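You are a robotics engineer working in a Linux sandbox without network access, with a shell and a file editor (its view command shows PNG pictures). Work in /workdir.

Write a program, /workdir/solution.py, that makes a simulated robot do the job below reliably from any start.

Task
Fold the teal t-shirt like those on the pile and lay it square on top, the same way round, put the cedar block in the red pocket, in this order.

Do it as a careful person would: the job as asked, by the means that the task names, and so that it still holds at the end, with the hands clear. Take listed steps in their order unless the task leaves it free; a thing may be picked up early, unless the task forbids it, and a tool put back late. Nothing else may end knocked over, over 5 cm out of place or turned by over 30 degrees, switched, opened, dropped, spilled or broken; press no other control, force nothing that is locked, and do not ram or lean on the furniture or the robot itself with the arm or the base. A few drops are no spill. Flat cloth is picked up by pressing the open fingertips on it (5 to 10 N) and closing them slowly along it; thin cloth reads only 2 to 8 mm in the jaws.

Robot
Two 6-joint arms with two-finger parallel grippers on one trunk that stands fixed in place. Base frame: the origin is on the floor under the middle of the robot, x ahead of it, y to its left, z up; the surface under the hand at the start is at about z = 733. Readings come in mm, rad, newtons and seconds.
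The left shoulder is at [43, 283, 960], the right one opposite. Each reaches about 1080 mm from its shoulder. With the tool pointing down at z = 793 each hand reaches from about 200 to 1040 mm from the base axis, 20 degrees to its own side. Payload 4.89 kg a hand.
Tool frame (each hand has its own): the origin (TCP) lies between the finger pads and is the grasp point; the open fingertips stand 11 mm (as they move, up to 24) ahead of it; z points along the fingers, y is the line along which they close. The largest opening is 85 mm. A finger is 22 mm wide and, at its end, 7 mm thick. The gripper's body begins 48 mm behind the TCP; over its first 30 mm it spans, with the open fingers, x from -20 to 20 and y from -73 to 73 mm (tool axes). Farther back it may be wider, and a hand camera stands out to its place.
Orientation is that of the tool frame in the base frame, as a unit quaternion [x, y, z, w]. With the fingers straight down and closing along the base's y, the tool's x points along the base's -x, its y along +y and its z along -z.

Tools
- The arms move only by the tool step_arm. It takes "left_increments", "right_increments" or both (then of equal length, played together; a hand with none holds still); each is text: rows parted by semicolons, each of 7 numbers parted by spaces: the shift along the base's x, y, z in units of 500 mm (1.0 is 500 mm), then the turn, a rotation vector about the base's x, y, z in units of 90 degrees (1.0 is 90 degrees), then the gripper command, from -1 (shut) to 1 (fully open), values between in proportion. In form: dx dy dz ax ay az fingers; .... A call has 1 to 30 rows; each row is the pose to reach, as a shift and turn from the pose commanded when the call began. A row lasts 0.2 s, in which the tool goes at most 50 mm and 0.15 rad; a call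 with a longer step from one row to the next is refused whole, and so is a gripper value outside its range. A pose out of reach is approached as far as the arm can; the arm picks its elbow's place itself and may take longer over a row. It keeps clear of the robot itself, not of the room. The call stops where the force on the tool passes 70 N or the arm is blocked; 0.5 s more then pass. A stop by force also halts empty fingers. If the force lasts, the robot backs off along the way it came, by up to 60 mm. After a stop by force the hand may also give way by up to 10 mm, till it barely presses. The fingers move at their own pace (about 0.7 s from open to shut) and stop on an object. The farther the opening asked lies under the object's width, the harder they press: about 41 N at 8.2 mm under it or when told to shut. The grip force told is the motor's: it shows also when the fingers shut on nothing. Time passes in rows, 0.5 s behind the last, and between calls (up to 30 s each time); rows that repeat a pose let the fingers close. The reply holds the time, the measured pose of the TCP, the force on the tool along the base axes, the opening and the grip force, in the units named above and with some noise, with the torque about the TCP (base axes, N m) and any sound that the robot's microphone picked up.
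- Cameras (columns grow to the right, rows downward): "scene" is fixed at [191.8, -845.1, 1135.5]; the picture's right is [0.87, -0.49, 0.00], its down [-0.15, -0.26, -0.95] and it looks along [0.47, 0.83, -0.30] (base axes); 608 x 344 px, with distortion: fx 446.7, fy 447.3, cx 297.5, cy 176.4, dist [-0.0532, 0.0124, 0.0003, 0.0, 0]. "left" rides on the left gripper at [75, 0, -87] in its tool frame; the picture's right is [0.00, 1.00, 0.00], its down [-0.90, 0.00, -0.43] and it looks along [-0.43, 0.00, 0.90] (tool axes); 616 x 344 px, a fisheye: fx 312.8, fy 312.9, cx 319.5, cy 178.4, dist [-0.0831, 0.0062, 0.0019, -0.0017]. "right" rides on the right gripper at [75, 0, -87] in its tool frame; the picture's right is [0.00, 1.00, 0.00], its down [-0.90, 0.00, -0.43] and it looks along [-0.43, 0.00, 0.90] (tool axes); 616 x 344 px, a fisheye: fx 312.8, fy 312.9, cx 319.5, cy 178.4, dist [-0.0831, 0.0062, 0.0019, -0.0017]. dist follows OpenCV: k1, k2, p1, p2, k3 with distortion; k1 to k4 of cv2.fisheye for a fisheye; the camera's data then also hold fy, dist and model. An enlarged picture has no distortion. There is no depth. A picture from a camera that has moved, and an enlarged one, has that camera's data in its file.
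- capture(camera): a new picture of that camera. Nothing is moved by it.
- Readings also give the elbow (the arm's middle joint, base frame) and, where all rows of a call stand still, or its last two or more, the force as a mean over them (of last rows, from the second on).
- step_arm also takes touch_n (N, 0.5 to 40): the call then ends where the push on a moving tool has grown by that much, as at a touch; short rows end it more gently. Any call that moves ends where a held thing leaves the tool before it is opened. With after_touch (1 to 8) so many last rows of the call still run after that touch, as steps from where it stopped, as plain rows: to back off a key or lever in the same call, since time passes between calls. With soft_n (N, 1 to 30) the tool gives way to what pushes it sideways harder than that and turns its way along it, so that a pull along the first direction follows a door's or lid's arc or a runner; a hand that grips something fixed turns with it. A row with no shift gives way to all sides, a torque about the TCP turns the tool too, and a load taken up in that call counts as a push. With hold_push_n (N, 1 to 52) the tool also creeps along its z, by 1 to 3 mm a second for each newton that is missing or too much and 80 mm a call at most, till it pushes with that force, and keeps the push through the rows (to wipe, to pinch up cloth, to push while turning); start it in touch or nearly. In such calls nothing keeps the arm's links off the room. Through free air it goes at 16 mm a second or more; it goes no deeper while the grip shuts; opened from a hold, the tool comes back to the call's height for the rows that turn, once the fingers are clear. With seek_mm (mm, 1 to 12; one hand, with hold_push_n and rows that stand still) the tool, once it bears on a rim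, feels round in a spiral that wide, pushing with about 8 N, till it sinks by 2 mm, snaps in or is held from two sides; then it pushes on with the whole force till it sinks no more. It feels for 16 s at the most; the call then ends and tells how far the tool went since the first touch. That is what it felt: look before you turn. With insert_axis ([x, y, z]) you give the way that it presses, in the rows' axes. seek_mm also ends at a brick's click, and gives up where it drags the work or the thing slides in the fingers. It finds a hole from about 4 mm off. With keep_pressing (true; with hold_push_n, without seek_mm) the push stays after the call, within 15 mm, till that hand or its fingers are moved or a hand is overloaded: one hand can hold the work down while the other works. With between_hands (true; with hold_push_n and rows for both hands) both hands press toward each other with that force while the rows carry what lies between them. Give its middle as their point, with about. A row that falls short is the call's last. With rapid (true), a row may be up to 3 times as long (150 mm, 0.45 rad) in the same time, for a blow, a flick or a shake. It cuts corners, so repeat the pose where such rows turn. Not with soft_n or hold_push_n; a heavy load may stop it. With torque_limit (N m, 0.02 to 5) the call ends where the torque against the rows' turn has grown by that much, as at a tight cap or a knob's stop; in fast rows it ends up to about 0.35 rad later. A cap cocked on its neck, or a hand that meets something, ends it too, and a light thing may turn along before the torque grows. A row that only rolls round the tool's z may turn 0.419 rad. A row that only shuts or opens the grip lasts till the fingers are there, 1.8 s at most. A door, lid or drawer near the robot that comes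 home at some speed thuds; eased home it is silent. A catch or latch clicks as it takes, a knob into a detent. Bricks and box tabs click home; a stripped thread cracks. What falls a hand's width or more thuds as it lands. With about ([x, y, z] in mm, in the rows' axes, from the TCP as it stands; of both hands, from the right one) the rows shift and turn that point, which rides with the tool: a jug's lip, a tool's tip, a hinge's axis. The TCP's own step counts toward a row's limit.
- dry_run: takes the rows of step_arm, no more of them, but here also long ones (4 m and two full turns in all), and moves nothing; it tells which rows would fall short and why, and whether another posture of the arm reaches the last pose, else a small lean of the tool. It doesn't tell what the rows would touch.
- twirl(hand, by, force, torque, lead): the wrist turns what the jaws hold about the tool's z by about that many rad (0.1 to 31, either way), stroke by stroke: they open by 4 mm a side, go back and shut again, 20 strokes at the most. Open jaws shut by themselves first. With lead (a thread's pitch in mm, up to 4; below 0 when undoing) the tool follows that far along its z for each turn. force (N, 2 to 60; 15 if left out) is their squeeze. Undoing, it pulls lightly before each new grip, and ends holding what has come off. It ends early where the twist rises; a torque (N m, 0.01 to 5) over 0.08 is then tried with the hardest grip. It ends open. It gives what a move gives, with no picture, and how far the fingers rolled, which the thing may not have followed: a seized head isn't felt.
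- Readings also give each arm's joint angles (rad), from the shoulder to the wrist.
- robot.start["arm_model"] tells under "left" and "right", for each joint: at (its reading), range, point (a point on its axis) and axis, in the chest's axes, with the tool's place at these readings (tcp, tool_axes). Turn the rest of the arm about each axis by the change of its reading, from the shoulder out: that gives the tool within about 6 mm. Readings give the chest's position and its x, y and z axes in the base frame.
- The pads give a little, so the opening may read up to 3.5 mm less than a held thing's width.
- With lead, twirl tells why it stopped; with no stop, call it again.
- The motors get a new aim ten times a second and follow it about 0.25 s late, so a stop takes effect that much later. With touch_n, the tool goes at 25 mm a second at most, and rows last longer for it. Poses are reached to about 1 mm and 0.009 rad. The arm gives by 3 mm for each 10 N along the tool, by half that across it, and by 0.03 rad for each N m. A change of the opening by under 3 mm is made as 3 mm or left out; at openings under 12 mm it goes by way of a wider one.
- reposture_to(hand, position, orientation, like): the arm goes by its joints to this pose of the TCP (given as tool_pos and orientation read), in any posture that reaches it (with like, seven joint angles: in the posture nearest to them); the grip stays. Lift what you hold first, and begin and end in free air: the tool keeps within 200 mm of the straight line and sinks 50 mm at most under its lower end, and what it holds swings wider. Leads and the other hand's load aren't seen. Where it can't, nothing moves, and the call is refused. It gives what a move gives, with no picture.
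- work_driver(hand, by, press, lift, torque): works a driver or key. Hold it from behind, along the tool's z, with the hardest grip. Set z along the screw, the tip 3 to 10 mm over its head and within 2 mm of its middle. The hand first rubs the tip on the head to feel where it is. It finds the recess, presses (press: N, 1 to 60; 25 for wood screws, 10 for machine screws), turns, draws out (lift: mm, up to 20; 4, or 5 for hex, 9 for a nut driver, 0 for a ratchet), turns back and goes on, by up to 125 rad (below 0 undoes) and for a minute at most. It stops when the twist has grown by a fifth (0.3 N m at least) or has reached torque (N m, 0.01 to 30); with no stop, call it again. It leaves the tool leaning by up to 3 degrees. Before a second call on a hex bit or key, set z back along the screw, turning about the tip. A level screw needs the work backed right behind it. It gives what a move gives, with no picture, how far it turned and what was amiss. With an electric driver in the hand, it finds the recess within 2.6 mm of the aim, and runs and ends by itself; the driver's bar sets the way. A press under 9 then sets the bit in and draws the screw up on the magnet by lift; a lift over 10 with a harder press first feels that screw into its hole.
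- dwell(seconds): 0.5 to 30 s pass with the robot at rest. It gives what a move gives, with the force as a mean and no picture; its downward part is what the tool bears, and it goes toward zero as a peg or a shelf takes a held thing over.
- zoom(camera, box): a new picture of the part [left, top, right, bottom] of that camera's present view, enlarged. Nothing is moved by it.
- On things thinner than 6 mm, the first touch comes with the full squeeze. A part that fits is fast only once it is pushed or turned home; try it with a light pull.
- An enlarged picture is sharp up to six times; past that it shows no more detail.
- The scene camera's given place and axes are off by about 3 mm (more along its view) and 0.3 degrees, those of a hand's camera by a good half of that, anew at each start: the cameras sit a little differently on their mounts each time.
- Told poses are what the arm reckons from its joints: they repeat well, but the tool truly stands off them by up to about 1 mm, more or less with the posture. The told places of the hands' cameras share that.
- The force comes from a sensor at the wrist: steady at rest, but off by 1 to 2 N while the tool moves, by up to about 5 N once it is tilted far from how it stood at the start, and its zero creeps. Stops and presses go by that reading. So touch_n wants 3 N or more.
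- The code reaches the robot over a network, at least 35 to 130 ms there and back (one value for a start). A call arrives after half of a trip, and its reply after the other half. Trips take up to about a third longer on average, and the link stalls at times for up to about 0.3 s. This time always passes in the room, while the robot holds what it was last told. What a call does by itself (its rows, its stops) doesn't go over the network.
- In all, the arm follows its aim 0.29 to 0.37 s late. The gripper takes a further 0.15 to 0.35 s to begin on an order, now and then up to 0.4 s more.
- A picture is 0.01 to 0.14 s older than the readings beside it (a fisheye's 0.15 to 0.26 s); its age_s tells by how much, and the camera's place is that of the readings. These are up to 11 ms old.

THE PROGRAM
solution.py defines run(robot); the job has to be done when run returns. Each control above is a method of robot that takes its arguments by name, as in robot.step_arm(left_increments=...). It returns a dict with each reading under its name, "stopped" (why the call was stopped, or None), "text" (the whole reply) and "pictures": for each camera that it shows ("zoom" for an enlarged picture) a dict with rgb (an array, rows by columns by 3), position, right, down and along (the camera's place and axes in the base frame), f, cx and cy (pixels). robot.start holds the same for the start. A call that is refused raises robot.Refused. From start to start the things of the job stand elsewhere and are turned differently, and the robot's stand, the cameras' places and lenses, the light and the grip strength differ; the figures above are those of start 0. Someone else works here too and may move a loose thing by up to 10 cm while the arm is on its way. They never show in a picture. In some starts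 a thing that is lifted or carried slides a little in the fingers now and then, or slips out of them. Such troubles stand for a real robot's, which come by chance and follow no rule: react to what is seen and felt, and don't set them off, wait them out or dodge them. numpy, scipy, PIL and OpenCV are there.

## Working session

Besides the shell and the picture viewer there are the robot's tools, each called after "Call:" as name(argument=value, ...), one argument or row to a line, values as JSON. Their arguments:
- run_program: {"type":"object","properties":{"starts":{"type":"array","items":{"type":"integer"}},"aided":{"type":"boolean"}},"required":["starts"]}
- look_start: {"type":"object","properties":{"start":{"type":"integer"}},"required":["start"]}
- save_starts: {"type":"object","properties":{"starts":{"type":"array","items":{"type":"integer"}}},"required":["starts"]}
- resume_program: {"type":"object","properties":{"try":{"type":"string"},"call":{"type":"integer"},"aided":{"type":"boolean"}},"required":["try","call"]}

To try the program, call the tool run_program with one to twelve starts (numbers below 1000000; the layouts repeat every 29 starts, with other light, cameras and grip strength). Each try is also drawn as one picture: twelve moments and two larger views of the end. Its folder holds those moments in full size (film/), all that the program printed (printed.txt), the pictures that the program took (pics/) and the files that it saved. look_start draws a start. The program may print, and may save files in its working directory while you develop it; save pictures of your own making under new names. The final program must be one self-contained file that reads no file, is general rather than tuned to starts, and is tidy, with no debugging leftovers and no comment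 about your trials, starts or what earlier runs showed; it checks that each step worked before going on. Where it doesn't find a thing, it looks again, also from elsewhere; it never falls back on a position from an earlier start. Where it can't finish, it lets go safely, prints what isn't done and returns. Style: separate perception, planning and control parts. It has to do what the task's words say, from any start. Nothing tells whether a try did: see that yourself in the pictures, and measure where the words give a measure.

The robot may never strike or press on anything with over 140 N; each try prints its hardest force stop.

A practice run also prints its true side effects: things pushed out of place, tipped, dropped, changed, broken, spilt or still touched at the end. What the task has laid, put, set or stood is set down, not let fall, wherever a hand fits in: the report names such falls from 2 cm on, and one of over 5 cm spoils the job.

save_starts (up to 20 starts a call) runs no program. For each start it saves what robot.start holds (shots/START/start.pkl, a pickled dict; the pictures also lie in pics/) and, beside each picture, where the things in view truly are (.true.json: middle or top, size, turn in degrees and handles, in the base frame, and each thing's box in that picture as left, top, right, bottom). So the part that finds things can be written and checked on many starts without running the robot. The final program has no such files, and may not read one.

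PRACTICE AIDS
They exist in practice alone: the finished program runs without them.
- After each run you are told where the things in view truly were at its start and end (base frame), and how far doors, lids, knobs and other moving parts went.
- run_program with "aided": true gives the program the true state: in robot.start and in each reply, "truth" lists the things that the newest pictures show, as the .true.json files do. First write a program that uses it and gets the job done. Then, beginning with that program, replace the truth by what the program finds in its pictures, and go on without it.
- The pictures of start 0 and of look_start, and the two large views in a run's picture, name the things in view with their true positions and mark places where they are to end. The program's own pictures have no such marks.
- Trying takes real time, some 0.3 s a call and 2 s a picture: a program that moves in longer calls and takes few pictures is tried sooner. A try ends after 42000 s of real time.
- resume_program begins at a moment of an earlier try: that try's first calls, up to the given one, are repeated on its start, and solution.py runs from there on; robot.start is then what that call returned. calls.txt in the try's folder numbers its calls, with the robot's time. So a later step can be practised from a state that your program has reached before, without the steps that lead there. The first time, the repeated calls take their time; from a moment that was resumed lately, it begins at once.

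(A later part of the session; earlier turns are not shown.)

```bash
cd /workdir; cat dev/parts/d_ctl.py dev/parts/e_job.py
```

```text
# ---------------------------------------------------------------------------------------------
# Control
# ---------------------------------------------------------------------------------------------

ROWS_A_CALL = 30
TURN_A_ROW = 0.12  # rad


def fingertip_lag(gap):
    """How far the open fingertips stand behind the place where they meet."""
    return 57 - np.sqrt(57 ** 2 - (gap / 2 - 6.3) ** 2)


class Hands:
    """Moves the two hands and reads their sensors. A way is a list of {hand: Pose}."""

    def __init__(self, robot):
        self.robot = robot
        self.reading = robot.start
        self.asked_gap = {hand: min(self.gap(hand), FULL_GAP) for hand in HANDS}

    def gap(self, hand):
        return self.reading[f"{hand}_finger_gap"]

    def holds(self, hand):
        return self.gap(hand) > self.asked_gap[hand] + 0.7 and self.reading[f"{hand}_grasp_force"] > 5

    def pose(self, hand):
        rotation = Rotation.from_quat(self.reading[f"{hand}_orientation"])
        tcp = np.array(self.reading[f"{hand}_tool_pos"], float)
        return Pose(tcp, rotation, self.asked_gap[hand]).backed(-FINGER_LENGTH)

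    def poses(self, hands=HANDS):
        return {hand: self.pose(hand) for hand in hands}

    def _row_text(self, hand, pose):
        now = self.pose(hand)
        turn = (pose.rotation * now.rotation.inv()).as_rotvec() / (np.pi / 2)
        fingers = np.clip(2 * pose.gap / FULL_GAP - 1, -1, 1)
        return " ".join(f"{value:.5f}" for value in (*(pose.tcp - now.tcp) / 500, *turn, fingers))

    def _play(self, rows, **options):
        """Run rows in one call; returns why it was stopped, or None."""
        increments = {f"{hand}_increments": ";".join(self._row_text(hand, row[hand]) for row in rows)
                      for hand in rows[0]}
        try:
            self.reading = self.robot.step_arm(**increments, **options)
        except self.robot.Refused as refusal:
            raise Trouble(f"a move was refused: {refusal}") from refusal
        self.asked_gap.update({hand: pose.gap for hand, pose in rows[-1].items()})
        return self.reading["stopped"]

    def _rows(self, way, stride):
        now = self.poses({hand for poses in way for hand in poses})
        rows = []
        for poses in way:
            goal = {**now, **poses}
            turns = {hand: (goal[hand].rotation * now[hand].rotation.inv()).as_rotvec() for hand in now}
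            count = max(max(np.linalg.norm(goal[hand].tcp - now[hand].tcp) / stride,
                            np.linalg.norm(turns[hand]) / TURN_A_ROW) for hand in now)
            for share in np.linspace(0, 1, int(count) + 2)[1:]:
                rows.append({hand: Pose(pose.tip + share * (goal[hand].tip - pose.tip),
                                        Rotation.from_rotvec(share * turns[hand]) * pose.rotation, goal[hand].gap)
                             for hand, pose in now.items()})
            now = goal
        return rows

    def follow(self, way, stride=44.0, tolerance=18.0):
        """Go along a way, `stride` mm a row, and make sure that the hands got there."""
        rows = self._rows(way, stride)
        for first in range(0, len(rows), ROWS_A_CALL):
            part = rows[first:first + ROWS_A_CALL]
            stopped = self._play(part)
            if stopped:
                raise Trouble(f"a move was cut short: {stopped}")
            if any(np.linalg.norm(self.pose(hand).tip - pose.tip) > tolerance for hand, pose in part[-1].items()):
                raise Trouble("a hand did not get where it was sent")

    def move(self, poses, stride=44.0):
        self.follow([poses], stride)

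    def move_toward(self, poses, stride=44.0):
        """Like move, where it does not matter if the arms fall short."""
        self.follow([poses], stride, np.inf)

    def sink(self, hand, depth, force=4.0):
        """Go down gently, and stop where something pushes back; tells whether it did."""
        rows = self._rows([{hand: self.pose(hand).shifted(up=-depth)}], max(4.0, depth / (ROWS_A_CALL - 1)))
        return bool(self._play(rows, touch_n=force))

    def touch_down(self, hand, depth):
        if not self.sink(hand, depth):
            raise Trouble(f"the {hand} hand felt nothing under it")

    def pinch(self, hands):
        """Press the open fingertips on the cloth just below them and close them along it."""
        for hand in hands:
            self.touch_down(hand, 34)
        self._play([{hand: pose.shifted(up=-2) for hand, pose in self.poses(hands).items()}])
        self._play([{hand: pose.shifted(up=fingertip_lag(pose.gap) - 1.7).opened(0)
                     for hand, pose in self.poses(hands).items()}])
        self._confirm_cloth(hands)

    def gather(self, hand):
        """Like a pinch, from wide open: the hand rises as its fingertips swing forward."""
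        self.touch_down(hand, 56)
        start = self.pose(hand)
        gaps = np.linspace(start.gap, 18, int((start.gap - 14) / 6) + 1)
        closing = [start.backed(fingertip_lag(start.gap) - fingertip_lag(before) + 0.1 * k).opened(gap)
                   for k, (before, gap) in enumerate(zip(gaps, gaps[1:]), 1)]
        self._play([{hand: pose} for pose in [start] * 3 + closing + [closing[-1].opened(0)]], hold_push_n=9)
        self._confirm_cloth([hand])

    def _confirm_cloth(self, hands):
        self._play([{hand: pose.shifted(up=7) for hand, pose in self.poses(hands).items()}] * 3)
        if any(self.gap(hand) < 0.7 for hand in hands):
            raise Trouble("a pinch missed the cloth")

    def let_go(self, hands, gap=28.0, rise=0.0, back=40.0):
        """Open, draw back along the fingers and go up."""
        self.move_toward({hand: pose.shifted(up=rise).opened(gap) for hand, pose in self.poses(hands).items()})
        opened = self.poses(hands)
        drawn = {hand: pose.backed(back) for hand, pose in opened.items()}
        self.follow([opened, drawn, {hand: pose.shifted(up=35) for hand, pose in drawn.items()}], 22, np.inf)

    def pictures(self, hands):
        self.reading = self.robot.dwell(seconds=0.5)
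        poses = self.poses(hands)
        return [Picture(self.robot.capture(camera=hand)["pictures"][hand], pose.tcp, pose.rotation, self.gap(hand))
                for hand, pose in poses.items()]

    def look_from(self, poses):
        self.move_toward(poses)
        return self.pictures(poses)


# ---------------------------------------------------------------------------------------------
# The job
# ---------------------------------------------------------------------------------------------

MOST_MOVES = 9  # for the shirt and for the block, with those that have to be repeated
# How the shirt is looked at: its outline's height, the hands' height, and how far ahead of its middle they look.
SHIRT_VIEWS = {Stage.SPREAD: (3, 340, (-130, 130)), Stage.ONE_SIDE_IN: (4, 380, (0,)),
               Stage.STRIP: (6, 300, (0,)), Stage.PACKET: (13, 280, (0,))}


class Job:
    def __init__(self, robot):
        self.hands = Hands(robot)
        self.z = ROUGH_DESK_Z
        self.desk = None  # Frame of the work area
        self.pile = None  # Rectangle, along toward the collars
        self.pile_z = None
        self.width = None  # of the folded shirt
        self.scale = 1.0  # of the shirt against the pattern
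        self.chest = None  # what the shirt's chest looks like
        self.frame = None  # of the shirt: hem middle, toward the collar
        self.place = None  # where the shirt was last known to lie
        self.seen = []  # the pictures that it was last seen in
        self.pocket = None  # Rectangle
        self.block_place = None  # where the block was last known to be

    # Getting out of the way

    def park(self, hand):
        self.hands.move({hand: Pose.upright((520, 380 * SIDE[hand]), self.z + 260, 0, FULL_GAP)})

    def part_hands(self):
        """Each hand goes up and toward its own side."""
        self.hands.move_toward({hand: pose.shifted(90 * unit(ARM_BASE[hand][:2] - pose.tip[:2]), 70)
                                for hand, pose in self.hands.poses().items()})

    def get_clear(self):
        """Set down what the hands hold, and take them out of the way."""
        for hand in [hand for hand in HANDS if self.hands.holds(hand)]:
            with suppress(Trouble):
                self.hands.touch_down(hand, self.hands.pose(hand).tip[2] - self.z - 6)
        for hand in HANDS:
            if self.hands.pose(hand).tip[2] < self.z + 110:
                with suppress(Trouble):
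                    self.hands.let_go([hand], min(max(self.hands.gap(hand) + 14, 44), FULL_GAP), rise=3)
        with suppress(Trouble):
            self.part_hands()

    # Looking

    def look_down(self, place, height, apart=140.0):
        return self.hands.look_from({hand: viewpoint(hand, place, self.z, height, SIDE[hand] * apart)
                                     for hand in HANDS})

    def look_at_shirt(self, stage):
        """Look at the place where the shirt should be, and follow it if it lies off that place."""
        thickness, height, depths = SHIRT_VIEWS[stage]
        for _ in range(3):
            self.seen = [p for depth in depths for p in self.look_down(self.place + (depth, 0), height)]
            cloth = cloth_near(TopView.around(self.seen, self.z + thickness, self.place, 400), self.place)
            off, self.place = np.linalg.norm(cloth.middle - self.place), cloth.middle
            if off < 70:
                break
        return cloth

    def inspect_shirt(self, expected):
        """The stage that the shirt is seen to be in, and its cloth."""
        with suppress(Trouble):
            cloth = self.look_at_shirt(expected)
            if stage_of(cloth, self.pile) == expected:
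                return expected, cloth
        cloth = self.look_at_shirt(Stage.SPREAD)
        stage = stage_of(cloth, self.pile)
        return stage, cloth if stage == Stage.SPREAD else self.look_at_shirt(stage)

    def look_at_pile(self, place):
        return [picture for shift in ((-50, 30), (40, -70)) for picture in
                self.hands.look_from({"left": viewpoint("left", place + (shift[0], 0), self.z, 330, shift[1])})]

    def survey(self):
        """Find the pile, the free place beside it and their heights; returns the shirt's cloth."""
        pictures, found = [], None
        for count, place in enumerate(((520, 100), (800, 100), (650, 300), (650, -150))):
            pictures += self.look_down(np.array(place, float), 370, apart=230)
            found = find_shirt_and_pile(TopView.around(pictures, self.z, (720, 100), (480, 800), 3.0))
            if found and count:
                break
        if not found:
            raise Trouble("the shirt and the pile were not both found")
        self.place = found[0].middle
        self.hands.follow([{"right": Pose.upright(self.place + (-120, -60), self.z + height, 0, 30)}
                           for height in (90, 32)])
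        self.hands.touch_down("right", 64)
        self.z = self.hands.pose("right").tip[2] - 3.3
        self.hands.move({"right": self.hands.pose("right").shifted(up=90)})
        self.park("right")

        over_pile = self.look_at_pile(found[1].middle)
        self.pile_z = print_height(over_pile, found[1].middle, self.z + np.arange(10, 110, 2.0)) + 4
        self.read_pile(over_pile, found[1].middle, 0)
        shirt = read_shirt(self.look_at_shirt(Stage.SPREAD))
        self.chest = chest_sample(self.seen, self.z + 3, shirt)
        self.read_pile(over_pile, found[1].middle, collar_heading(over_pile, self.pile_z, self.pile, self.chest))
        self.desk = work_area(shirt, self.pile)
        self.width = self.pile.width - 2
        return shirt.cloth

    def read_pile(self, pictures, place, collar):
        view = TopView.around(pictures, self.pile_z - 12, place, 260)
        self.pile = read_rectangle(cloth_near(view, place).points, collar)

    # Folding

    def come_down_on(self, grips, clearance=12.0, first=()):
        """Bring the open fingers just over the cloth, and see that it still lies as it was seen."""
        hover = {hand: in_reach(hand, grip.shifted(up=clearance).backed(70)) for hand, grip in grips.items()}
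        self.hands.follow([*first, hover])
        for picture, grip in zip(self.hands.pictures(grips), grips.values()):
            if cloth_has_moved(self.seen, [picture], self.z + clearance / 2, grip.tip):
                raise Trouble("the shirt has been moved")
        self.hands.move({hand: grip.shifted(up=clearance) for hand, grip in grips.items()}, 30)

    def choose_side(self, shirt):
        """The shirt's frame as its smoother side shows it, with `across` pointing to that side."""
        def cost(side):
            frame = shirt.frame.facing(side * shirt.frame.across)
            pull = plan_first_grips(frame, shirt.scale, self.width, self.desk, self.z).pull
            crossing = max(0.0, frame.point(225, 100)[1] * np.sign(frame.across[1]) - 150)
            return max(shirt.rumpled[side] - 12, 0) + 0.1 * np.linalg.norm(pull) + 0.02 * crossing
        frame = shirt.frame.facing(min((1, -1), key=cost) * shirt.frame.across)
        outline = shirt.cloth.outline[frame.local(shirt.cloth.outline)[:, 1] > 20]
        frame, self.scale, _ = PATTERN.fit(frame, shirt.scale, outline, free_scale=True)
        return frame

    def fold_first_side(self, cloth):
        frame = self.choose_side(read_shirt(cloth))
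        plan = plan_first_grips(frame, self.scale, self.width, self.desk, self.z)
        near_hand, far_hand = plan.near_hand, OTHER[plan.near_hand]
        grips = {near_hand: in_reach(near_hand, plan.near, plan.away)}
        if plan.pull.any():
            self.park(far_hand)
            self.come_down_on(grips)
            self.hands.pinch([near_hand])
            self.hands.move({near_hand: self.hands.pose(near_hand).shifted(plan.pull)}, 20)
            frame = replace(frame, origin=frame.origin + plan.pull)
            above = in_reach(far_hand, plan.far.shifted(plan.pull, 20), plan.away).backed(130)
            self.hands.move_toward({far_hand: in_reach(far_hand, above.shifted(200 * frame.across, 40))})
            self.seen = self.hands.look_from({far_hand: in_reach(far_hand, above)})
            far = plan.far.tip[:2] + plan.pull
            outline = cloth_near(TopView.around(self.seen, self.z + 3, far, 300), far).outline
            frame, _, _ = PATTERN.fit(frame, self.scale, outline[np.linalg.norm(outline - far, axis=1) < 200])
            plan = plan_first_grips(frame, self.scale, self.width, self.desk, self.z)
            grips = {}
        grips[far_hand] = in_reach(far_hand, plan.far.shifted(up=12), plan.away).shifted(up=-12)
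        self.come_down_on(grips)
        self.hands.pinch(grips)

        hang = self.width / 2 + FOLD_TAKE_UP + HALF_PATTERN[:, 1].max() * self.scale
        lift, lay = plan_first_fold(self.hands.poses(), hang, frame.point(220 * self.scale), self.desk, self.z)
        hem_hand = near_hand if frame.along @ plan.away > 0 else far_hand
        along = -SIDE[hem_hand] * self.desk.across
        self.frame = Frame(lay[-1][hem_hand].tip[:2] - 24 * along - (self.width / 2 - 16) * self.desk.along,
                           along, self.desk.along)
        self.place = self.frame.point(235 * self.scale, -60)
        self.hands.follow(lift, 35)
        self.hands.follow(lay, 25)
        self.hands.let_go(HANDS)

    def fold_second_side(self, cloth):
        self.frame, first_line = read_one_side_in(cloth, self.frame, self.scale, self.width)
        line = np.clip(self.width - first_line, first_line - 12, first_line + 12)
        sleeve_hand, grips = plan_second_grips(self.frame, self.scale, cloth, line, self.z)
        pull = plan_pull(self.frame, self.scale, self.width, self.desk, self.z) if len(grips) == 2 else 0.0
        self.come_down_on(grips)
        self.hands.pinch(grips)
        self.place = self.frame.point(220 * self.scale, -pull - EDGE_GAP / 2)
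        self.hands.follow(plan_second_fold(self.frame, grips, sleeve_hand, line, pull, self.z), 25)
        self.hands.let_go(grips)

    def fold_hem_up(self, cloth):
        strip = read_strip(cloth, heading(self.frame.along))
        self.frame = strip.frame.facing(self.desk.along)
        grips, way = plan_hem_fold(strip, self.desk, self.z)
        middle = np.mean([grip.tip for grip in grips.values()], axis=0)
        apart = {hand: in_reach(hand, grip.shifted(0.7 * (grip.tip - middle)[:2] + (-40, 30 * SIDE[hand]), 150))
                 for hand, grip in grips.items()}
        self.come_down_on(grips, 20, first=[apart])
        self.hands.pinch(grips)
        self.hands.follow(way, 25)
        self.hands.let_go(HANDS, 26)
        self.part_hands()
        self.place = strip.frame.point(0.75 * strip.length)

    def lay_on_pile(self, cloth):
        packet = read_rectangle(cloth.points, heading(self.frame.along))
        self.park("right")
        self.read_pile(self.look_at_pile(self.pile.frame.origin), self.pile.frame.origin,
                       heading(self.pile.frame.along))
        grip, yaw = plan_ridge_grip(packet, self.z)
        self.come_down_on({"left": grip}, 26, first=[{"left": in_reach("left", grip.shifted(up=180))}])
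        self.hands.gather("left")
        lift, lay = plan_stacking(packet, yaw, self.pile, self.z, self.pile_z)
        self.hands.follow(lift, 25)
        self.hands.follow(lay, 15)
        self.hands.let_go(["left"], gap=64, rise=8, back=60)

    def fold_and_stack(self):
        """Make the move that the shirt's state calls for, and look at what came of it, until it is on the pile."""
        moves = (self.fold_first_side, self.fold_second_side, self.fold_hem_up, self.lay_on_pile)
        stage, cloth = Stage.SPREAD, self.survey()
        for _ in range(MOST_MOVES):
            try:
                moves[stage](cloth)
                stage = Stage(stage + 1)
            except Trouble:
                self.get_clear()
            if stage == Stage.ON_PILE:
                return
            stage, cloth = self.inspect_shirt(stage)
        raise Trouble("a fold went wrong again and again")

    def smooth_stack(self):
        """Pat the shirt flat, and see that it lies like those under it."""
        pats = plan_pats(self.pile, self.pile_z + 42)
        self.hands.move({"left": pats[0].shifted(up=40)})
        self.hands.follow([{"left": pat.shifted(up=-depth)} for pat in pats for depth in (0, 53, 53, 0)], 28)
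        middle = self.pile.frame.origin
        pictures = self.look_at_pile(middle)
        top_z = print_height(pictures, middle, self.pile_z + np.arange(-14, 60, 2.0))
        top = cloth_near(TopView.around(pictures, top_z - 4, middle, 260), middle)
        collar = collar_heading(pictures, top_z, self.pile, self.chest)
        if not top.face_up or direction(collar) @ self.pile.frame.along < 0.7:
            raise Trouble("its front does not show as on the others")
        if self.pile.overhang(top.points).max() > 25:
            raise Trouble("it reaches over the pile's edge")

    # The block

    def search_block(self):
        """Look over the desk for the block, and look closely at each thing that might be it."""
        rejected = []
        for hand, ahead, aside in (("right", 280, -290), ("right", 200, -60), ("left", 150, 200),
                                   ("right", 100, -400), ("left", 50, 400)):
            self.park(OTHER[hand])
            place = self.desk.point(ahead, aside)
            pictures = [p for shift in (-50, 50) for p in
                        self.hands.look_from({hand: viewpoint(hand, place + (shift, 0), self.z, 300, shift)})]
            for _ in range(3):
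                guess = find_block(pictures, self.z, place, 260, rejected)
                if guess is None:
                    break
                block = self.look_at_block(hand, guess.frame.origin)
                if block:
                    return hand, block
                rejected.append(guess.frame.origin)
        raise Trouble("the block was not found")

    def look_at_block(self, hand, place):
        pictures = self.hands.look_from({hand: viewpoint(hand, place, self.z, 150)})
        block = find_block(pictures, self.z, place, 130)
        return block if block and block.contrast > 0.17 else None

    def locate_block(self):
        """The block and the hand on its side: where it was left or lost, else anywhere."""
        if self.block_place is None:
            return self.search_block()
        hand = "left" if self.desk.local(self.block_place)[1] > -120 else "right"
        self.park(OTHER[hand])
        if self.pocket and self.pocket.overhang([self.block_place]).max() < 70:
            for height in (150, 200):
                pictures = self.hands.look_from({hand: viewpoint(hand, self.pocket.frame.origin, self.z, height)})
                self.pocket = find_pocket(pictures, self.z + POCKET_RIM, self.block_place) or self.pocket
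                block = find_block_on_tray(pictures, self.z + TRAY_FLOOR, self.pocket)
                if block:
                    return hand, block
        block = self.look_at_block(hand, self.block_place)
        return (hand, block) if block else self.search_block()

    def locate_pocket(self):
        for along, across in ((-150, 0), (-150, -120), (-150, 120), (0, 0)):
            near = self.pile.frame.origin + along * self.desk.along + across * self.desk.across
            pictures = self.hands.look_from({"left": viewpoint("left", near, self.z, 240)})
            pocket = find_pocket(pictures, self.z + POCKET_RIM, near)
            if pocket:
                return pocket
        raise Trouble("the red pocket was not found")

    def pick_block(self, hand, block):
        """The left hand prefers the block's ends, as the pocket has room for fingers there; the right one its sides."""
        for long_way in (hand == "left", hand != "left"):
            grip, span = plan_block_grip(hand, block, long_way)
            self.hands.move_toward({hand: in_reach(hand, grip.shifted(up=130))})
            pictures = self.hands.look_from({hand: grip.shifted(up=60)})
            if block.foot_z == self.z:
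                again = find_block(pictures, self.z, block.frame.origin, 60)
                if again is None or np.linalg.norm(again.frame.origin - block.frame.origin) > 9:
                    raise Trouble("the block has been moved")
            self.hands.sink(hand, 60, force=6.0)
            short = self.hands.pose(hand).tip[2] - grip.tip[2]
            if short < 6:
                self.hands.follow([{hand: grip.shifted(up=max(short, 0)).opened(span - 12)}] * 2)
                if abs(self.hands.gap(hand) - span) > 6:
                    raise Trouble("the fingers missed the block")
                return
        raise Trouble("there is no room for the fingers beside the block")

    def carry_block(self, hand, places, yaw, ground_z):
        """Carry the block low by way of some places, and set it down at the last."""
        held = self.hands.pose(hand)
        height = self.z + BLOCK_CARRY_HEIGHT + BLOCK_GRIP_HEIGHT
        poses = [replace(held, tip=at_height(held.tip, height)),
                 *(in_reach(hand, Pose.upright(place, height, yaw, held.gap)) for place in places),
                 Pose.upright(places[-1], ground_z + BLOCK_GRIP_HEIGHT + 16, yaw, held.gap)]
        try:
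            self.hands.follow([{hand: pose} for pose in poses], 22)
            self.hands.touch_down(hand, 28)
        finally:
            self.block_place = self.hands.pose(hand).tip[:2]
        self.hands.let_go([hand], max(self.hands.gap(hand), held.gap + 10) + 14)

    def move_block_on(self, hand, block):
        """The right hand sets the block down for the left one, which takes it to the pocket."""
        if hand == "right":
            self.pick_block(hand, block)
            clear_of_neighbours = self.desk.point(self.desk.local(block.frame.origin)[0], -170)
            self.carry_block(hand, [clear_of_neighbours, self.desk.point(10, 0)], heading(self.desk.across), self.z)
        else:
            self.pocket = self.locate_pocket()
            self.pick_block(hand, block)
            middle = self.pocket.frame.origin
            in_line = self.desk.point(self.desk.local(middle)[0], max(self.desk.local(block.frame.origin)[1], 100))
            self.carry_block(hand, [in_line, middle], wrap(heading(self.pocket.frame.across), 180), self.z + TRAY_FLOOR)

    def pocket_block(self):
        """Move the block on until it is seen to lie in the pocket."""
        for _ in range(MOST_MOVES):
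            hand, block = self.locate_block()
            self.block_place = block.frame.origin
            if self.pocket and self.pocket.overhang([self.block_place]).max() < -15:
                return self.park(hand)
            try:
                self.move_block_on(hand, block)
            except Trouble:
                self.get_clear()
        raise Trouble("it got away again and again")


def run(robot):
    job = Job(robot)

    def succeeds(step, undone):
        try:
            step()
        except (Trouble, ValueError) as trouble:
            job.get_clear()
            print(f"Not done: {undone} ({trouble}).")
            return False
        return True

    if succeeds(job.fold_and_stack, "the shirt is not folded and on the pile, so the block was left where it is"):
        succeeds(job.smooth_stack, "the shirt does not lie neatly on the pile")
        succeeds(job.pocket_block, "the block is not in the pocket")
```

```bash
cd /workdir; cat dev/parts/b_see.py
```

```text
# ---------------------------------------------------------------------------------------------
# Perception
# ---------------------------------------------------------------------------------------------

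class Picture:
    """A picture from a hand camera, with the part of it that the gripper leaves clear."""

    def __init__(self, camera, tcp, rotation, gap):
        self.camera = camera
        self.position = np.asarray(camera["position"], float)
        self.rgb = np.asarray(camera["rgb"], np.float32)
        self.clear = np.zeros(self.rgb.shape[:2], np.uint8)
        self.clear[2:-2, 2:-2] = 1
        half = gap / 2
        finger = [(15, half - 4, 28 - gap / 8), (15, half + 11, 28 - gap / 8),
                  (15, half - 4, -30), (22, half + 34, -38)]
        palm = [(22, 0, -34), (22, half + 34, -22), (22, half + 40, -75), (40, 0, -75)]
        for part in (finger, palm):
            for side in (1, -1):
                corners = [(x * face, y * side, z) for x, y, z in part for face in (1, -1)]
                columns, rows, _ = self.project(tcp + rotation.apply(corners))
                cv2.fillConvexPoly(self.clear, cv2.convexHull(np.int32(np.c_[columns, rows])), 0)

    def project(self, points):
        """Columns and rows of points, and how far they lie off the lens's axis (rad)."""
        camera = self.camera
        x, y, z = ((points - self.position) @ np.asarray(camera[axis]) for axis in ("right", "down", "along"))
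        radius = np.hypot(x, y) + 1e-9
        angle = np.arctan2(radius, z)
        bent = angle * np.polyval([*camera["dist"][::-1], 1.0], angle ** 2)
        return (camera["cx"] + camera["f"] * bent * x / radius,
                camera["cy"] + camera["fy"] * bent * y / radius, angle)

    def sample(self, points):
        """Colours at a grid of points, and which of them are in view."""
        columns, rows, angle = (np.float32(values) for values in self.project(points))
        seen = (cv2.remap(self.clear, columns, rows, cv2.INTER_NEAREST) > 0) & (angle < 0.98)
        return cv2.remap(self.rgb, columns, rows, cv2.INTER_LINEAR), seen


class TopView:
    """A level plane seen from above, each cell from the picture that looks at it most steeply."""

    def __init__(self, pictures, z, frame, reach, cell=2.0):
        self.cell = cell
        along, across = (np.arange(-r, r + cell / 2, cell) for r in np.broadcast_to(reach, 2))
        self.points = frame.origin + along[:, None, None] * frame.along + across[None, :, None] * frame.across
        grid = np.dstack([self.points, np.full(self.points.shape[:2], z)])
        self.rgb = np.zeros(grid.shape, np.float32)
        best = np.zeros(grid.shape[:2])
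        for picture in pictures:
            colours, seen = picture.sample(grid)
            steepness = seen * (picture.position[2] - z) / np.linalg.norm(grid - picture.position, axis=2)
            self.rgb[steepness > best] = colours[steepness > best]
            best = np.maximum(best, steepness)
        self.seen = best > 0

    @staticmethod
    def around(pictures, z, centre, reach, cell=2.0):
        return TopView(pictures, z, Frame.turned(centre[:2], 0), reach, cell)

    def teal(self):
        red, green, blue = np.moveaxis(cv2.GaussianBlur(self.rgb, (0, 0), 0.8), 2, 0)
        mask = (green - red > 0.07 * (green + red) + 1) & (blue > 0.62 * green) & (blue < 1.4 * green)
        return ndimage.binary_opening(mask & self.seen)

    def wood(self):
        return (self.rgb[..., 0] > 1.25 * self.rgb[..., 1]) & self.seen

    def patches(self, mask, least_area):
        """The connected parts of a mask that are large enough, largest first."""
        labels, _ = ndimage.label(mask)
        areas = np.bincount(labels.ravel())[1:] * self.cell ** 2
        return [labels == k + 1 for k in np.argsort(-areas) if areas[k] >= least_area]

    def cloths(self, least_area=8000):
        """Every teal piece in view, largest first."""
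        teal = self.teal()
        outside = self.seen & ~ndimage.binary_fill_holes(teal)
        ground = np.any([np.zeros_like(teal), *self.patches(outside, 16000)], axis=0)
        beside_ground = ndimage.binary_dilation(ground) & ndimage.binary_erosion(self.seen, iterations=3)
        pieces = []
        for patch in self.patches(self.seen & ~ground, least_area):
            white = patch & (self.rgb[..., 0] > 1.15 * np.median(self.rgb[patch, 1])) & ~teal
            white &= ndimage.binary_erosion(patch, iterations=4)
            if teal[patch].mean() > 0.4:
                pieces.append(Cloth(self.points[patch], self.points[patch & beside_ground],
                                    self.points[white], self.cell))
        return pieces


@dataclass
class Cloth:
    """Points of a piece of cloth: all over it, on its outline and on its print."""
    points: np.ndarray
    outline: np.ndarray
    printed: np.ndarray
    cell: float

    @property
    def area(self):
        return len(self.points) * self.cell ** 2

    @property
    def middle(self):
        return self.points.mean(axis=0)

    @property
    def face_up(self):
        return len(self.printed) * self.cell ** 2 > 600


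def cloth_near(view, place):
    pieces = [piece for piece in view.cloths() if np.linalg.norm(piece.points - place, axis=1).min() < 110]
    if not pieces:
        raise Trouble("the cloth is not where it was expected")
    return min(pieces, key=lambda piece: np.linalg.norm(piece.middle - place))


def find_shirt_and_pile(view):
    """The spread shirt and the pile are the two teal things with a print; None unless both show."""
    printed = [piece for piece in view.cloths(20000) if piece.face_up]
    if len(printed) < 2 or printed[0].area < 100000:
        return None
    return printed[0], max(printed[1:], key=lambda piece: len(piece.printed))


def print_height(pictures, place, heights):
    """The height at which the pictures agree best on the print near a place."""
    scores = []
    for z in heights:
        views = [TopView.around([picture], z, place, 60) for picture in pictures]
        matches = []
        for first, second in combinations(views, 2):
            both = first.seen & second.seen
            if both.mean() > 0.5:
                matches.append(np.corrcoef(first.rgb[both, 0], second.rgb[both, 0])[0, 1])
        scores.append(np.mean(matches) if matches else -1.0)
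    if max(scores) < 0.3:
        raise Trouble("the pictures do not agree on a height")
    return float(heights[int(np.argmax(scores))])


class Pattern:
    """The outline of a t-shirt, to be laid over outline points."""

    def __init__(self):
        corners = np.vstack([HALF_PATTERN, HALF_PATTERN[-2::-1] * (1, -1)])
        edges = [np.linspace(a, b, int(np.linalg.norm(b - a)), endpoint=False) for a, b in zip(corners, corners[1:])]
        self.points = np.vstack(edges)
        self.normals = np.vstack([np.tile(left_of(unit(edge[1] - edge[0])), (len(edge), 1)) for edge in edges])
        self.tree = cKDTree(self.points)

    def misses(self, frame, scale, outline):
        """How far each point lies outside the pattern."""
        local = frame.local(outline) / scale
        distance, nearest = self.tree.query(local)
        outward = np.sum((local - self.points[nearest]) * self.normals[nearest], axis=1)
        return scale * np.where(distance < 2, outward, np.copysign(distance, outward))

    def fit(self, frame, scale, outline, free_scale=False):
        """The frame (hem middle, toward the collar) and scale nearest to a guess, and their cost."""
        def unpack(values):
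            turned = Frame.turned(values[:2], values[2] / 4)
            size = values[3] / 200 if free_scale else scale
            return replace(turned, origin=turned.point(-220 * size)), size

        values = np.r_[frame.point(220 * scale), 4 * heading(frame.along), 200 * scale]
        for tolerance in (20, 6, 2.5):
            result = least_squares(lambda v: self.misses(*unpack(v), outline), values,
                                   loss="cauchy", f_scale=tolerance, max_nfev=25)
            values = result.x
        fitted, size = unpack(values)
        return fitted.facing(frame.across), size, result.cost


PATTERN = Pattern()


@dataclass
class Shirt:
    """A spread shirt. `rumpled` tells for each side (+1, -1 across) how much outline is out of place."""
    frame: Frame
    scale: float
    rumpled: dict
    cloth: Cloth


def read_shirt(cloth):
    rough = heading(cloth.printed.mean(axis=0) - cloth.middle)
    guesses = [Frame.turned(cloth.middle - 225 * direction(rough + turn), rough + turn) for turn in (-20, 0, 20)]
    frame, scale, _ = min((PATTERN.fit(guess, 1.0, cloth.outline[::2], free_scale=True) for guess in guesses),
                          key=lambda fit: fit[2])
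    astray = np.clip((np.abs(PATTERN.misses(frame, scale, cloth.outline)) - 6) / 10, 0, 1) * cloth.cell
    across = frame.local(cloth.outline)[:, 1]
    return Shirt(frame, scale, {side: float(astray[across * side > 0].sum()) for side in (1, -1)}, cloth)


@dataclass
class Rectangle:
    """A frame in the middle of a thing, with its size along and across."""
    frame: Frame
    length: float
    width: float

    def overhang(self, points):
        """How far the outermost points reach past each of the four edges."""
        local = self.frame.local(points)
        return np.r_[local.max(axis=0), -local.min(axis=0)] - np.tile((self.length / 2, self.width / 2), 2)


def edge_line(local, axis, sign, span):
    """Slope and offset of the outermost edge toward sign * axis, over a span of the other axis."""
    out, run = sign * local[:, axis], local[:, 1 - axis]
    stations = [s for s in np.arange(*span, 4.0) if np.any(np.abs(run - s) <= 2)]
    if len(stations) < 4:
        raise Trouble("an edge is not in view")
    reach = np.array([sign * out[np.abs(run - s) <= 2].max() for s in stations])
    return least_squares(lambda line: np.polyval(line, stations) - reach, [0.0, np.median(reach)],
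                         loss="soft_l1", f_scale=1.5).x


def read_rectangle(points, rough_heading):
    """The rectangle through the straight middle parts of a patch's four edges."""
    centre, _, angle = cv2.minAreaRect(np.float32(points))
    frame = Frame.turned(centre, rough_heading + wrap(angle - rough_heading, 90))
    for _ in range(2):
        local = frame.local(points)
        half = np.ptp(local, axis=0) / 2
        ends = [edge_line(local, 0, sign, (-0.8 * half[1], 0.8 * half[1])) for sign in (1, -1)]
        sides = [edge_line(local, 1, sign, (-0.8 * half[0], 0.8 * half[0])) for sign in (1, -1)]
        slope = np.average([sides[0][0] + sides[1][0], -ends[0][0] - ends[1][0]], weights=half ** 2) / 2
        frame = Frame.turned(frame.point((ends[0][1] + ends[1][1]) / 2, (sides[0][1] + sides[1][1]) / 2),
                             heading(frame.along) + np.degrees(slope))
    return Rectangle(frame, ends[0][1] - ends[1][1], sides[0][1] - sides[1][1])


class Stage(IntEnum):
    """How far the shirt has got."""
    SPREAD, ONE_SIDE_IN, STRIP, PACKET, ON_PILE = range(5)


def stage_of(cloth, pile):
    """Told from the face and the size of a shirt on the desk."""
    width, length = sorted(cv2.minAreaRect(np.float32(cloth.points))[1])
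    if length > 1.75 * pile.length:
        if width > 1.9 * pile.width and cloth.face_up:
            return Stage.SPREAD
        if not cloth.face_up:
            return Stage.ONE_SIDE_IN if width > pile.width + 45 else Stage.STRIP
    elif abs(length - pile.length) < 55 and abs(width - pile.width) < 55 and not cloth.face_up:
        return Stage.PACKET
    raise Trouble("the shirt has lost its shape")


def read_one_side_in(cloth, rough, scale, width):
    """The frame of a shirt that is folded in on the side of `rough.across`, and that fold's way from its middle."""
    frame = replace(rough, origin=cloth.middle)
    local = frame.local(cloth.points)
    slope, fold = edge_line(local, 1, 1, (-190, 150))
    hem = edge_line(local, 0, -1, (fold - 170, fold - 30))[1]
    frame = Frame.turned(frame.point(hem, fold + slope * hem - width / 2),
                         heading(frame.along + slope * frame.across)).facing(rough.across)
    frame, _, _ = PATTERN.fit(frame, scale, cloth.outline[frame.local(cloth.outline)[:, 1] < 50])
    fold = edge_line(frame.local(cloth.points), 1, 1, (20, 400 * scale))
    return frame, float(np.polyval(fold, 220 * scale))


@dataclass
class Strip:
    """A shirt with both sides folded in."""
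    frame: Frame  # hem middle, toward the collar
    length: float  # up to the neck
    width: float
    corners: list  # of the hem


def read_strip(cloth, collar):
    outline = read_rectangle(cloth.points, collar)
    local = outline.frame.local(cloth.points)
    ends = []
    for sign, share in ((-1, 0.42), (1, 0.25)):
        span = sorted((0.1 * sign * outline.length, 0.45 * sign * outline.length))
        end = edge_line(local, 0, sign, (-share * outline.width, share * outline.width))
        sides = [np.polyval(edge_line(local, 1, side, span), end[1]) for side in (1, -1)]
        ends.append([outline.frame.point(np.polyval(end, side), side) for side in sides])
    hem, neck = np.mean(ends, axis=1)
    return Strip(Frame.turned(hem, heading(neck - hem)), np.linalg.norm(neck - hem), outline.width, ends[0])


def chest_sample(pictures, z, shirt):
    """What the shirt looks like where it will show once it is folded."""
    chest = Frame.turned(shirt.frame.point(322 * shirt.scale), heading(shirt.frame.along))
    return TopView(pictures, z, chest, (74, 60)).rgb[..., 0]


def collar_heading(pictures, z, pile, chest):
    """Which of the pile's four sides has the collar: the turn at which it looks like the shirt's chest."""
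    def likeness(angle):
        top = TopView(pictures, z, Frame.turned(pile.frame.origin, angle), (100, 86)).rgb[..., 0]
        return cv2.matchTemplate(top, chest, cv2.TM_CCOEFF_NORMED).max()
    return wrap(max((heading(pile.frame.along) + turn for turn in (0, 90, 180, 270)), key=likeness))


def cloth_has_moved(before, now, z, place):
    """Whether new pictures show cloth where the old ones showed the desk, or the other way round."""
    old, new = (TopView.around(pictures, z, place, 100) for pictures in (before, now))
    changed = ndimage.binary_opening(old.teal() & new.wood() | old.wood() & new.teal(), iterations=3)
    return changed.sum() * old.cell ** 2 > 1200


def find_pocket(pictures, z, near):
    """The deep red rectangle near the pile, with its long side along; None if it does not show."""
    view = TopView.around(pictures, z, near, 330)
    red, green, blue = np.moveaxis(cv2.GaussianBlur(view.rgb, (0, 0), 1) + 4, 2, 0)
    redness = np.log(red / green)
    grey = (np.abs(redness) < 0.3) & (np.abs(np.log(blue / green)) < 0.35) & view.seen
    found = []
    for level in np.arange(0.5, 1.3, 0.1):
        for patch in view.patches(ndimage.binary_opening(redness > level, iterations=2), 3500):
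            patch = ndimage.binary_fill_holes(patch)
            centre, size, angle = cv2.minAreaRect(np.float32(view.points[patch]))
            rim = ndimage.binary_dilation(patch, iterations=8) & ~patch
            filled = patch.sum() * view.cell ** 2 / np.prod(np.add(size, view.cell))
            if 85 < max(size) < 135 and 42 < min(size) < 80 and filled > 0.8 and view.seen[rim].all() \
                    and grey[rim].mean() > 0.1:
                found.append(Rectangle(Frame.turned(centre, angle + 90 * (size[1] > size[0])), max(size), min(size)))
    return found[len(found) // 2] if found else None


@dataclass
class Block:
    frame: Frame  # along its longer side
    size: tuple  # length, width, height
    foot_z: float
    contrast: float


def face_contrast(view, length, width):
    """For each cell: by how much an orange rectangle there stands out from the wood on all four sides."""
    red, green, blue = np.moveaxis(np.log(view.rgb + 3), 2, 0)
    glow = 1.5 * red - 0.5 * green
    wood = np.float32((red - green > 0.2) & view.seen)

    def mean(image, size, shift=(0, 0)):
        smooth = ndimage.uniform_filter(image, [2 * int(s / view.cell / 2) + 1 for s in size])
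        return ndimage.shift(smooth, -np.array(shift) / view.cell, order=1) if np.any(shift) else smooth

    steps = []
    for sign in (1, -1):
        for size, way, half in (((4, 0.8 * width), (sign, 0), length / 2), ((0.8 * length, 4), (0, sign), width / 2)):
            inner, outer = (mean(glow, size, np.multiply(way, half + offset)) for offset in (-3, 3))
            steps.append(np.minimum(inner - outer, 0.5))
    face, border, round_about = (0.8 * length, 0.8 * width), (length + 12, width + 12), (100, 100)
    wood_redness = mean((red - green) * wood, round_about) / (mean(wood, round_about) + 1e-6)
    cedar = (mean(red - green, face) > np.maximum(wood_redness + 0.02, 0.4)) & (mean(green - blue, face) > 0.12)
    even = mean(glow ** 2, face) - mean(glow, face) ** 2 < 0.1 ** 2
    whole = mean(np.float32(view.seen), border) > 0.99
    fits = cedar & even & whole & (mean(wood, border) > 0.85)
    return (0.7 * np.min(steps, axis=0) + 0.3 * np.mean(steps, axis=0)) * fits, whole


def best_face(pictures, ground_z, near, reach, cell, angles, stances, skip=()):
    """The place, turn and stance of the block on which the pictures agree best, away from places to skip."""
    best = None
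    for size in stances:
        for angle in angles:
            views = [TopView([p], ground_z + size[2], Frame.turned(near, angle), reach, cell) for p in pictures]
            contrasts, wholes = zip(*(face_contrast(view, *size[:2]) for view in views))
            score = sum(contrasts) / np.maximum(sum(wholes), min(len(pictures), 2))
            for place in skip:
                score[np.linalg.norm(views[0].points - place, axis=2) < 40] = 0
            peak = np.unravel_index(np.argmax(score), score.shape)
            if best is None or score[peak] > best.contrast:
                best = Block(Frame.turned(views[0].points[peak], angle), size, ground_z, float(score[peak]))
    return best


def find_block(pictures, ground_z, near, reach, skip=()):
    """The block on the desk within reach of a place, by its top face; None if it does not show."""
    rough = best_face(pictures, ground_z, near, reach, 2.5, range(0, 180, 20), BLOCK_STANCES[::2], skip)
    angles = heading(rough.frame.along) + np.arange(-15, 16, 3)
    block = best_face(pictures, ground_z, rough.frame.origin, 44, 1.0, angles, BLOCK_STANCES)
    return block if block.contrast > 0.08 else None


def find_block_on_tray(pictures, ground_z, pocket):
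    """The block in the pocket or beside it: a small patch that is about as red as the pocket, but yellower."""
    view = TopView(pictures, ground_z + 24, pocket.frame, (190, 60), 1.0)
    red, green, blue = np.moveaxis(np.log(cv2.GaussianBlur(view.rgb, (0, 0), 1.5) + 3), 2, 0)
    inside = np.all(np.abs(pocket.frame.local(view.points)) < (0.42 * pocket.length, 0.4 * pocket.width), axis=2)
    reddish = (red - green > 0.55 * np.median((red - green)[inside])) & (red > np.median(red[inside]) - 0.6)
    hue = 2 * green - red - blue
    yellow = (hue - np.percentile(hue[inside], 35)) * reddish
    well_in_view = ndimage.binary_erosion(view.seen, iterations=4)
    found = []
    for level in (0.1, 0.15, 0.2, 0.27, 0.35):
        for patch in view.patches(ndimage.binary_opening(yellow > level, iterations=5), 550):
            centre, sides, angle = cv2.minAreaRect(np.float32(view.points[patch]))
            contrast = yellow[patch].mean() - yellow[ndimage.binary_dilation(patch, iterations=8) & ~patch].mean()
            if 22 < min(sides) < 42 and max(sides) < 54 and contrast > 0.12 and well_in_view[patch].all():
                size = min(BLOCK_STANCES[::2], key=lambda stance: abs(stance[0] + 2 - max(sides)))
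                found.append(Block(Frame.turned(centre, angle + 90 * (sides[1] > sides[0])), size, ground_z, contrast))
    return min(found, key=lambda block: np.linalg.norm(block.frame.origin - pocket.frame.origin), default=None)
```

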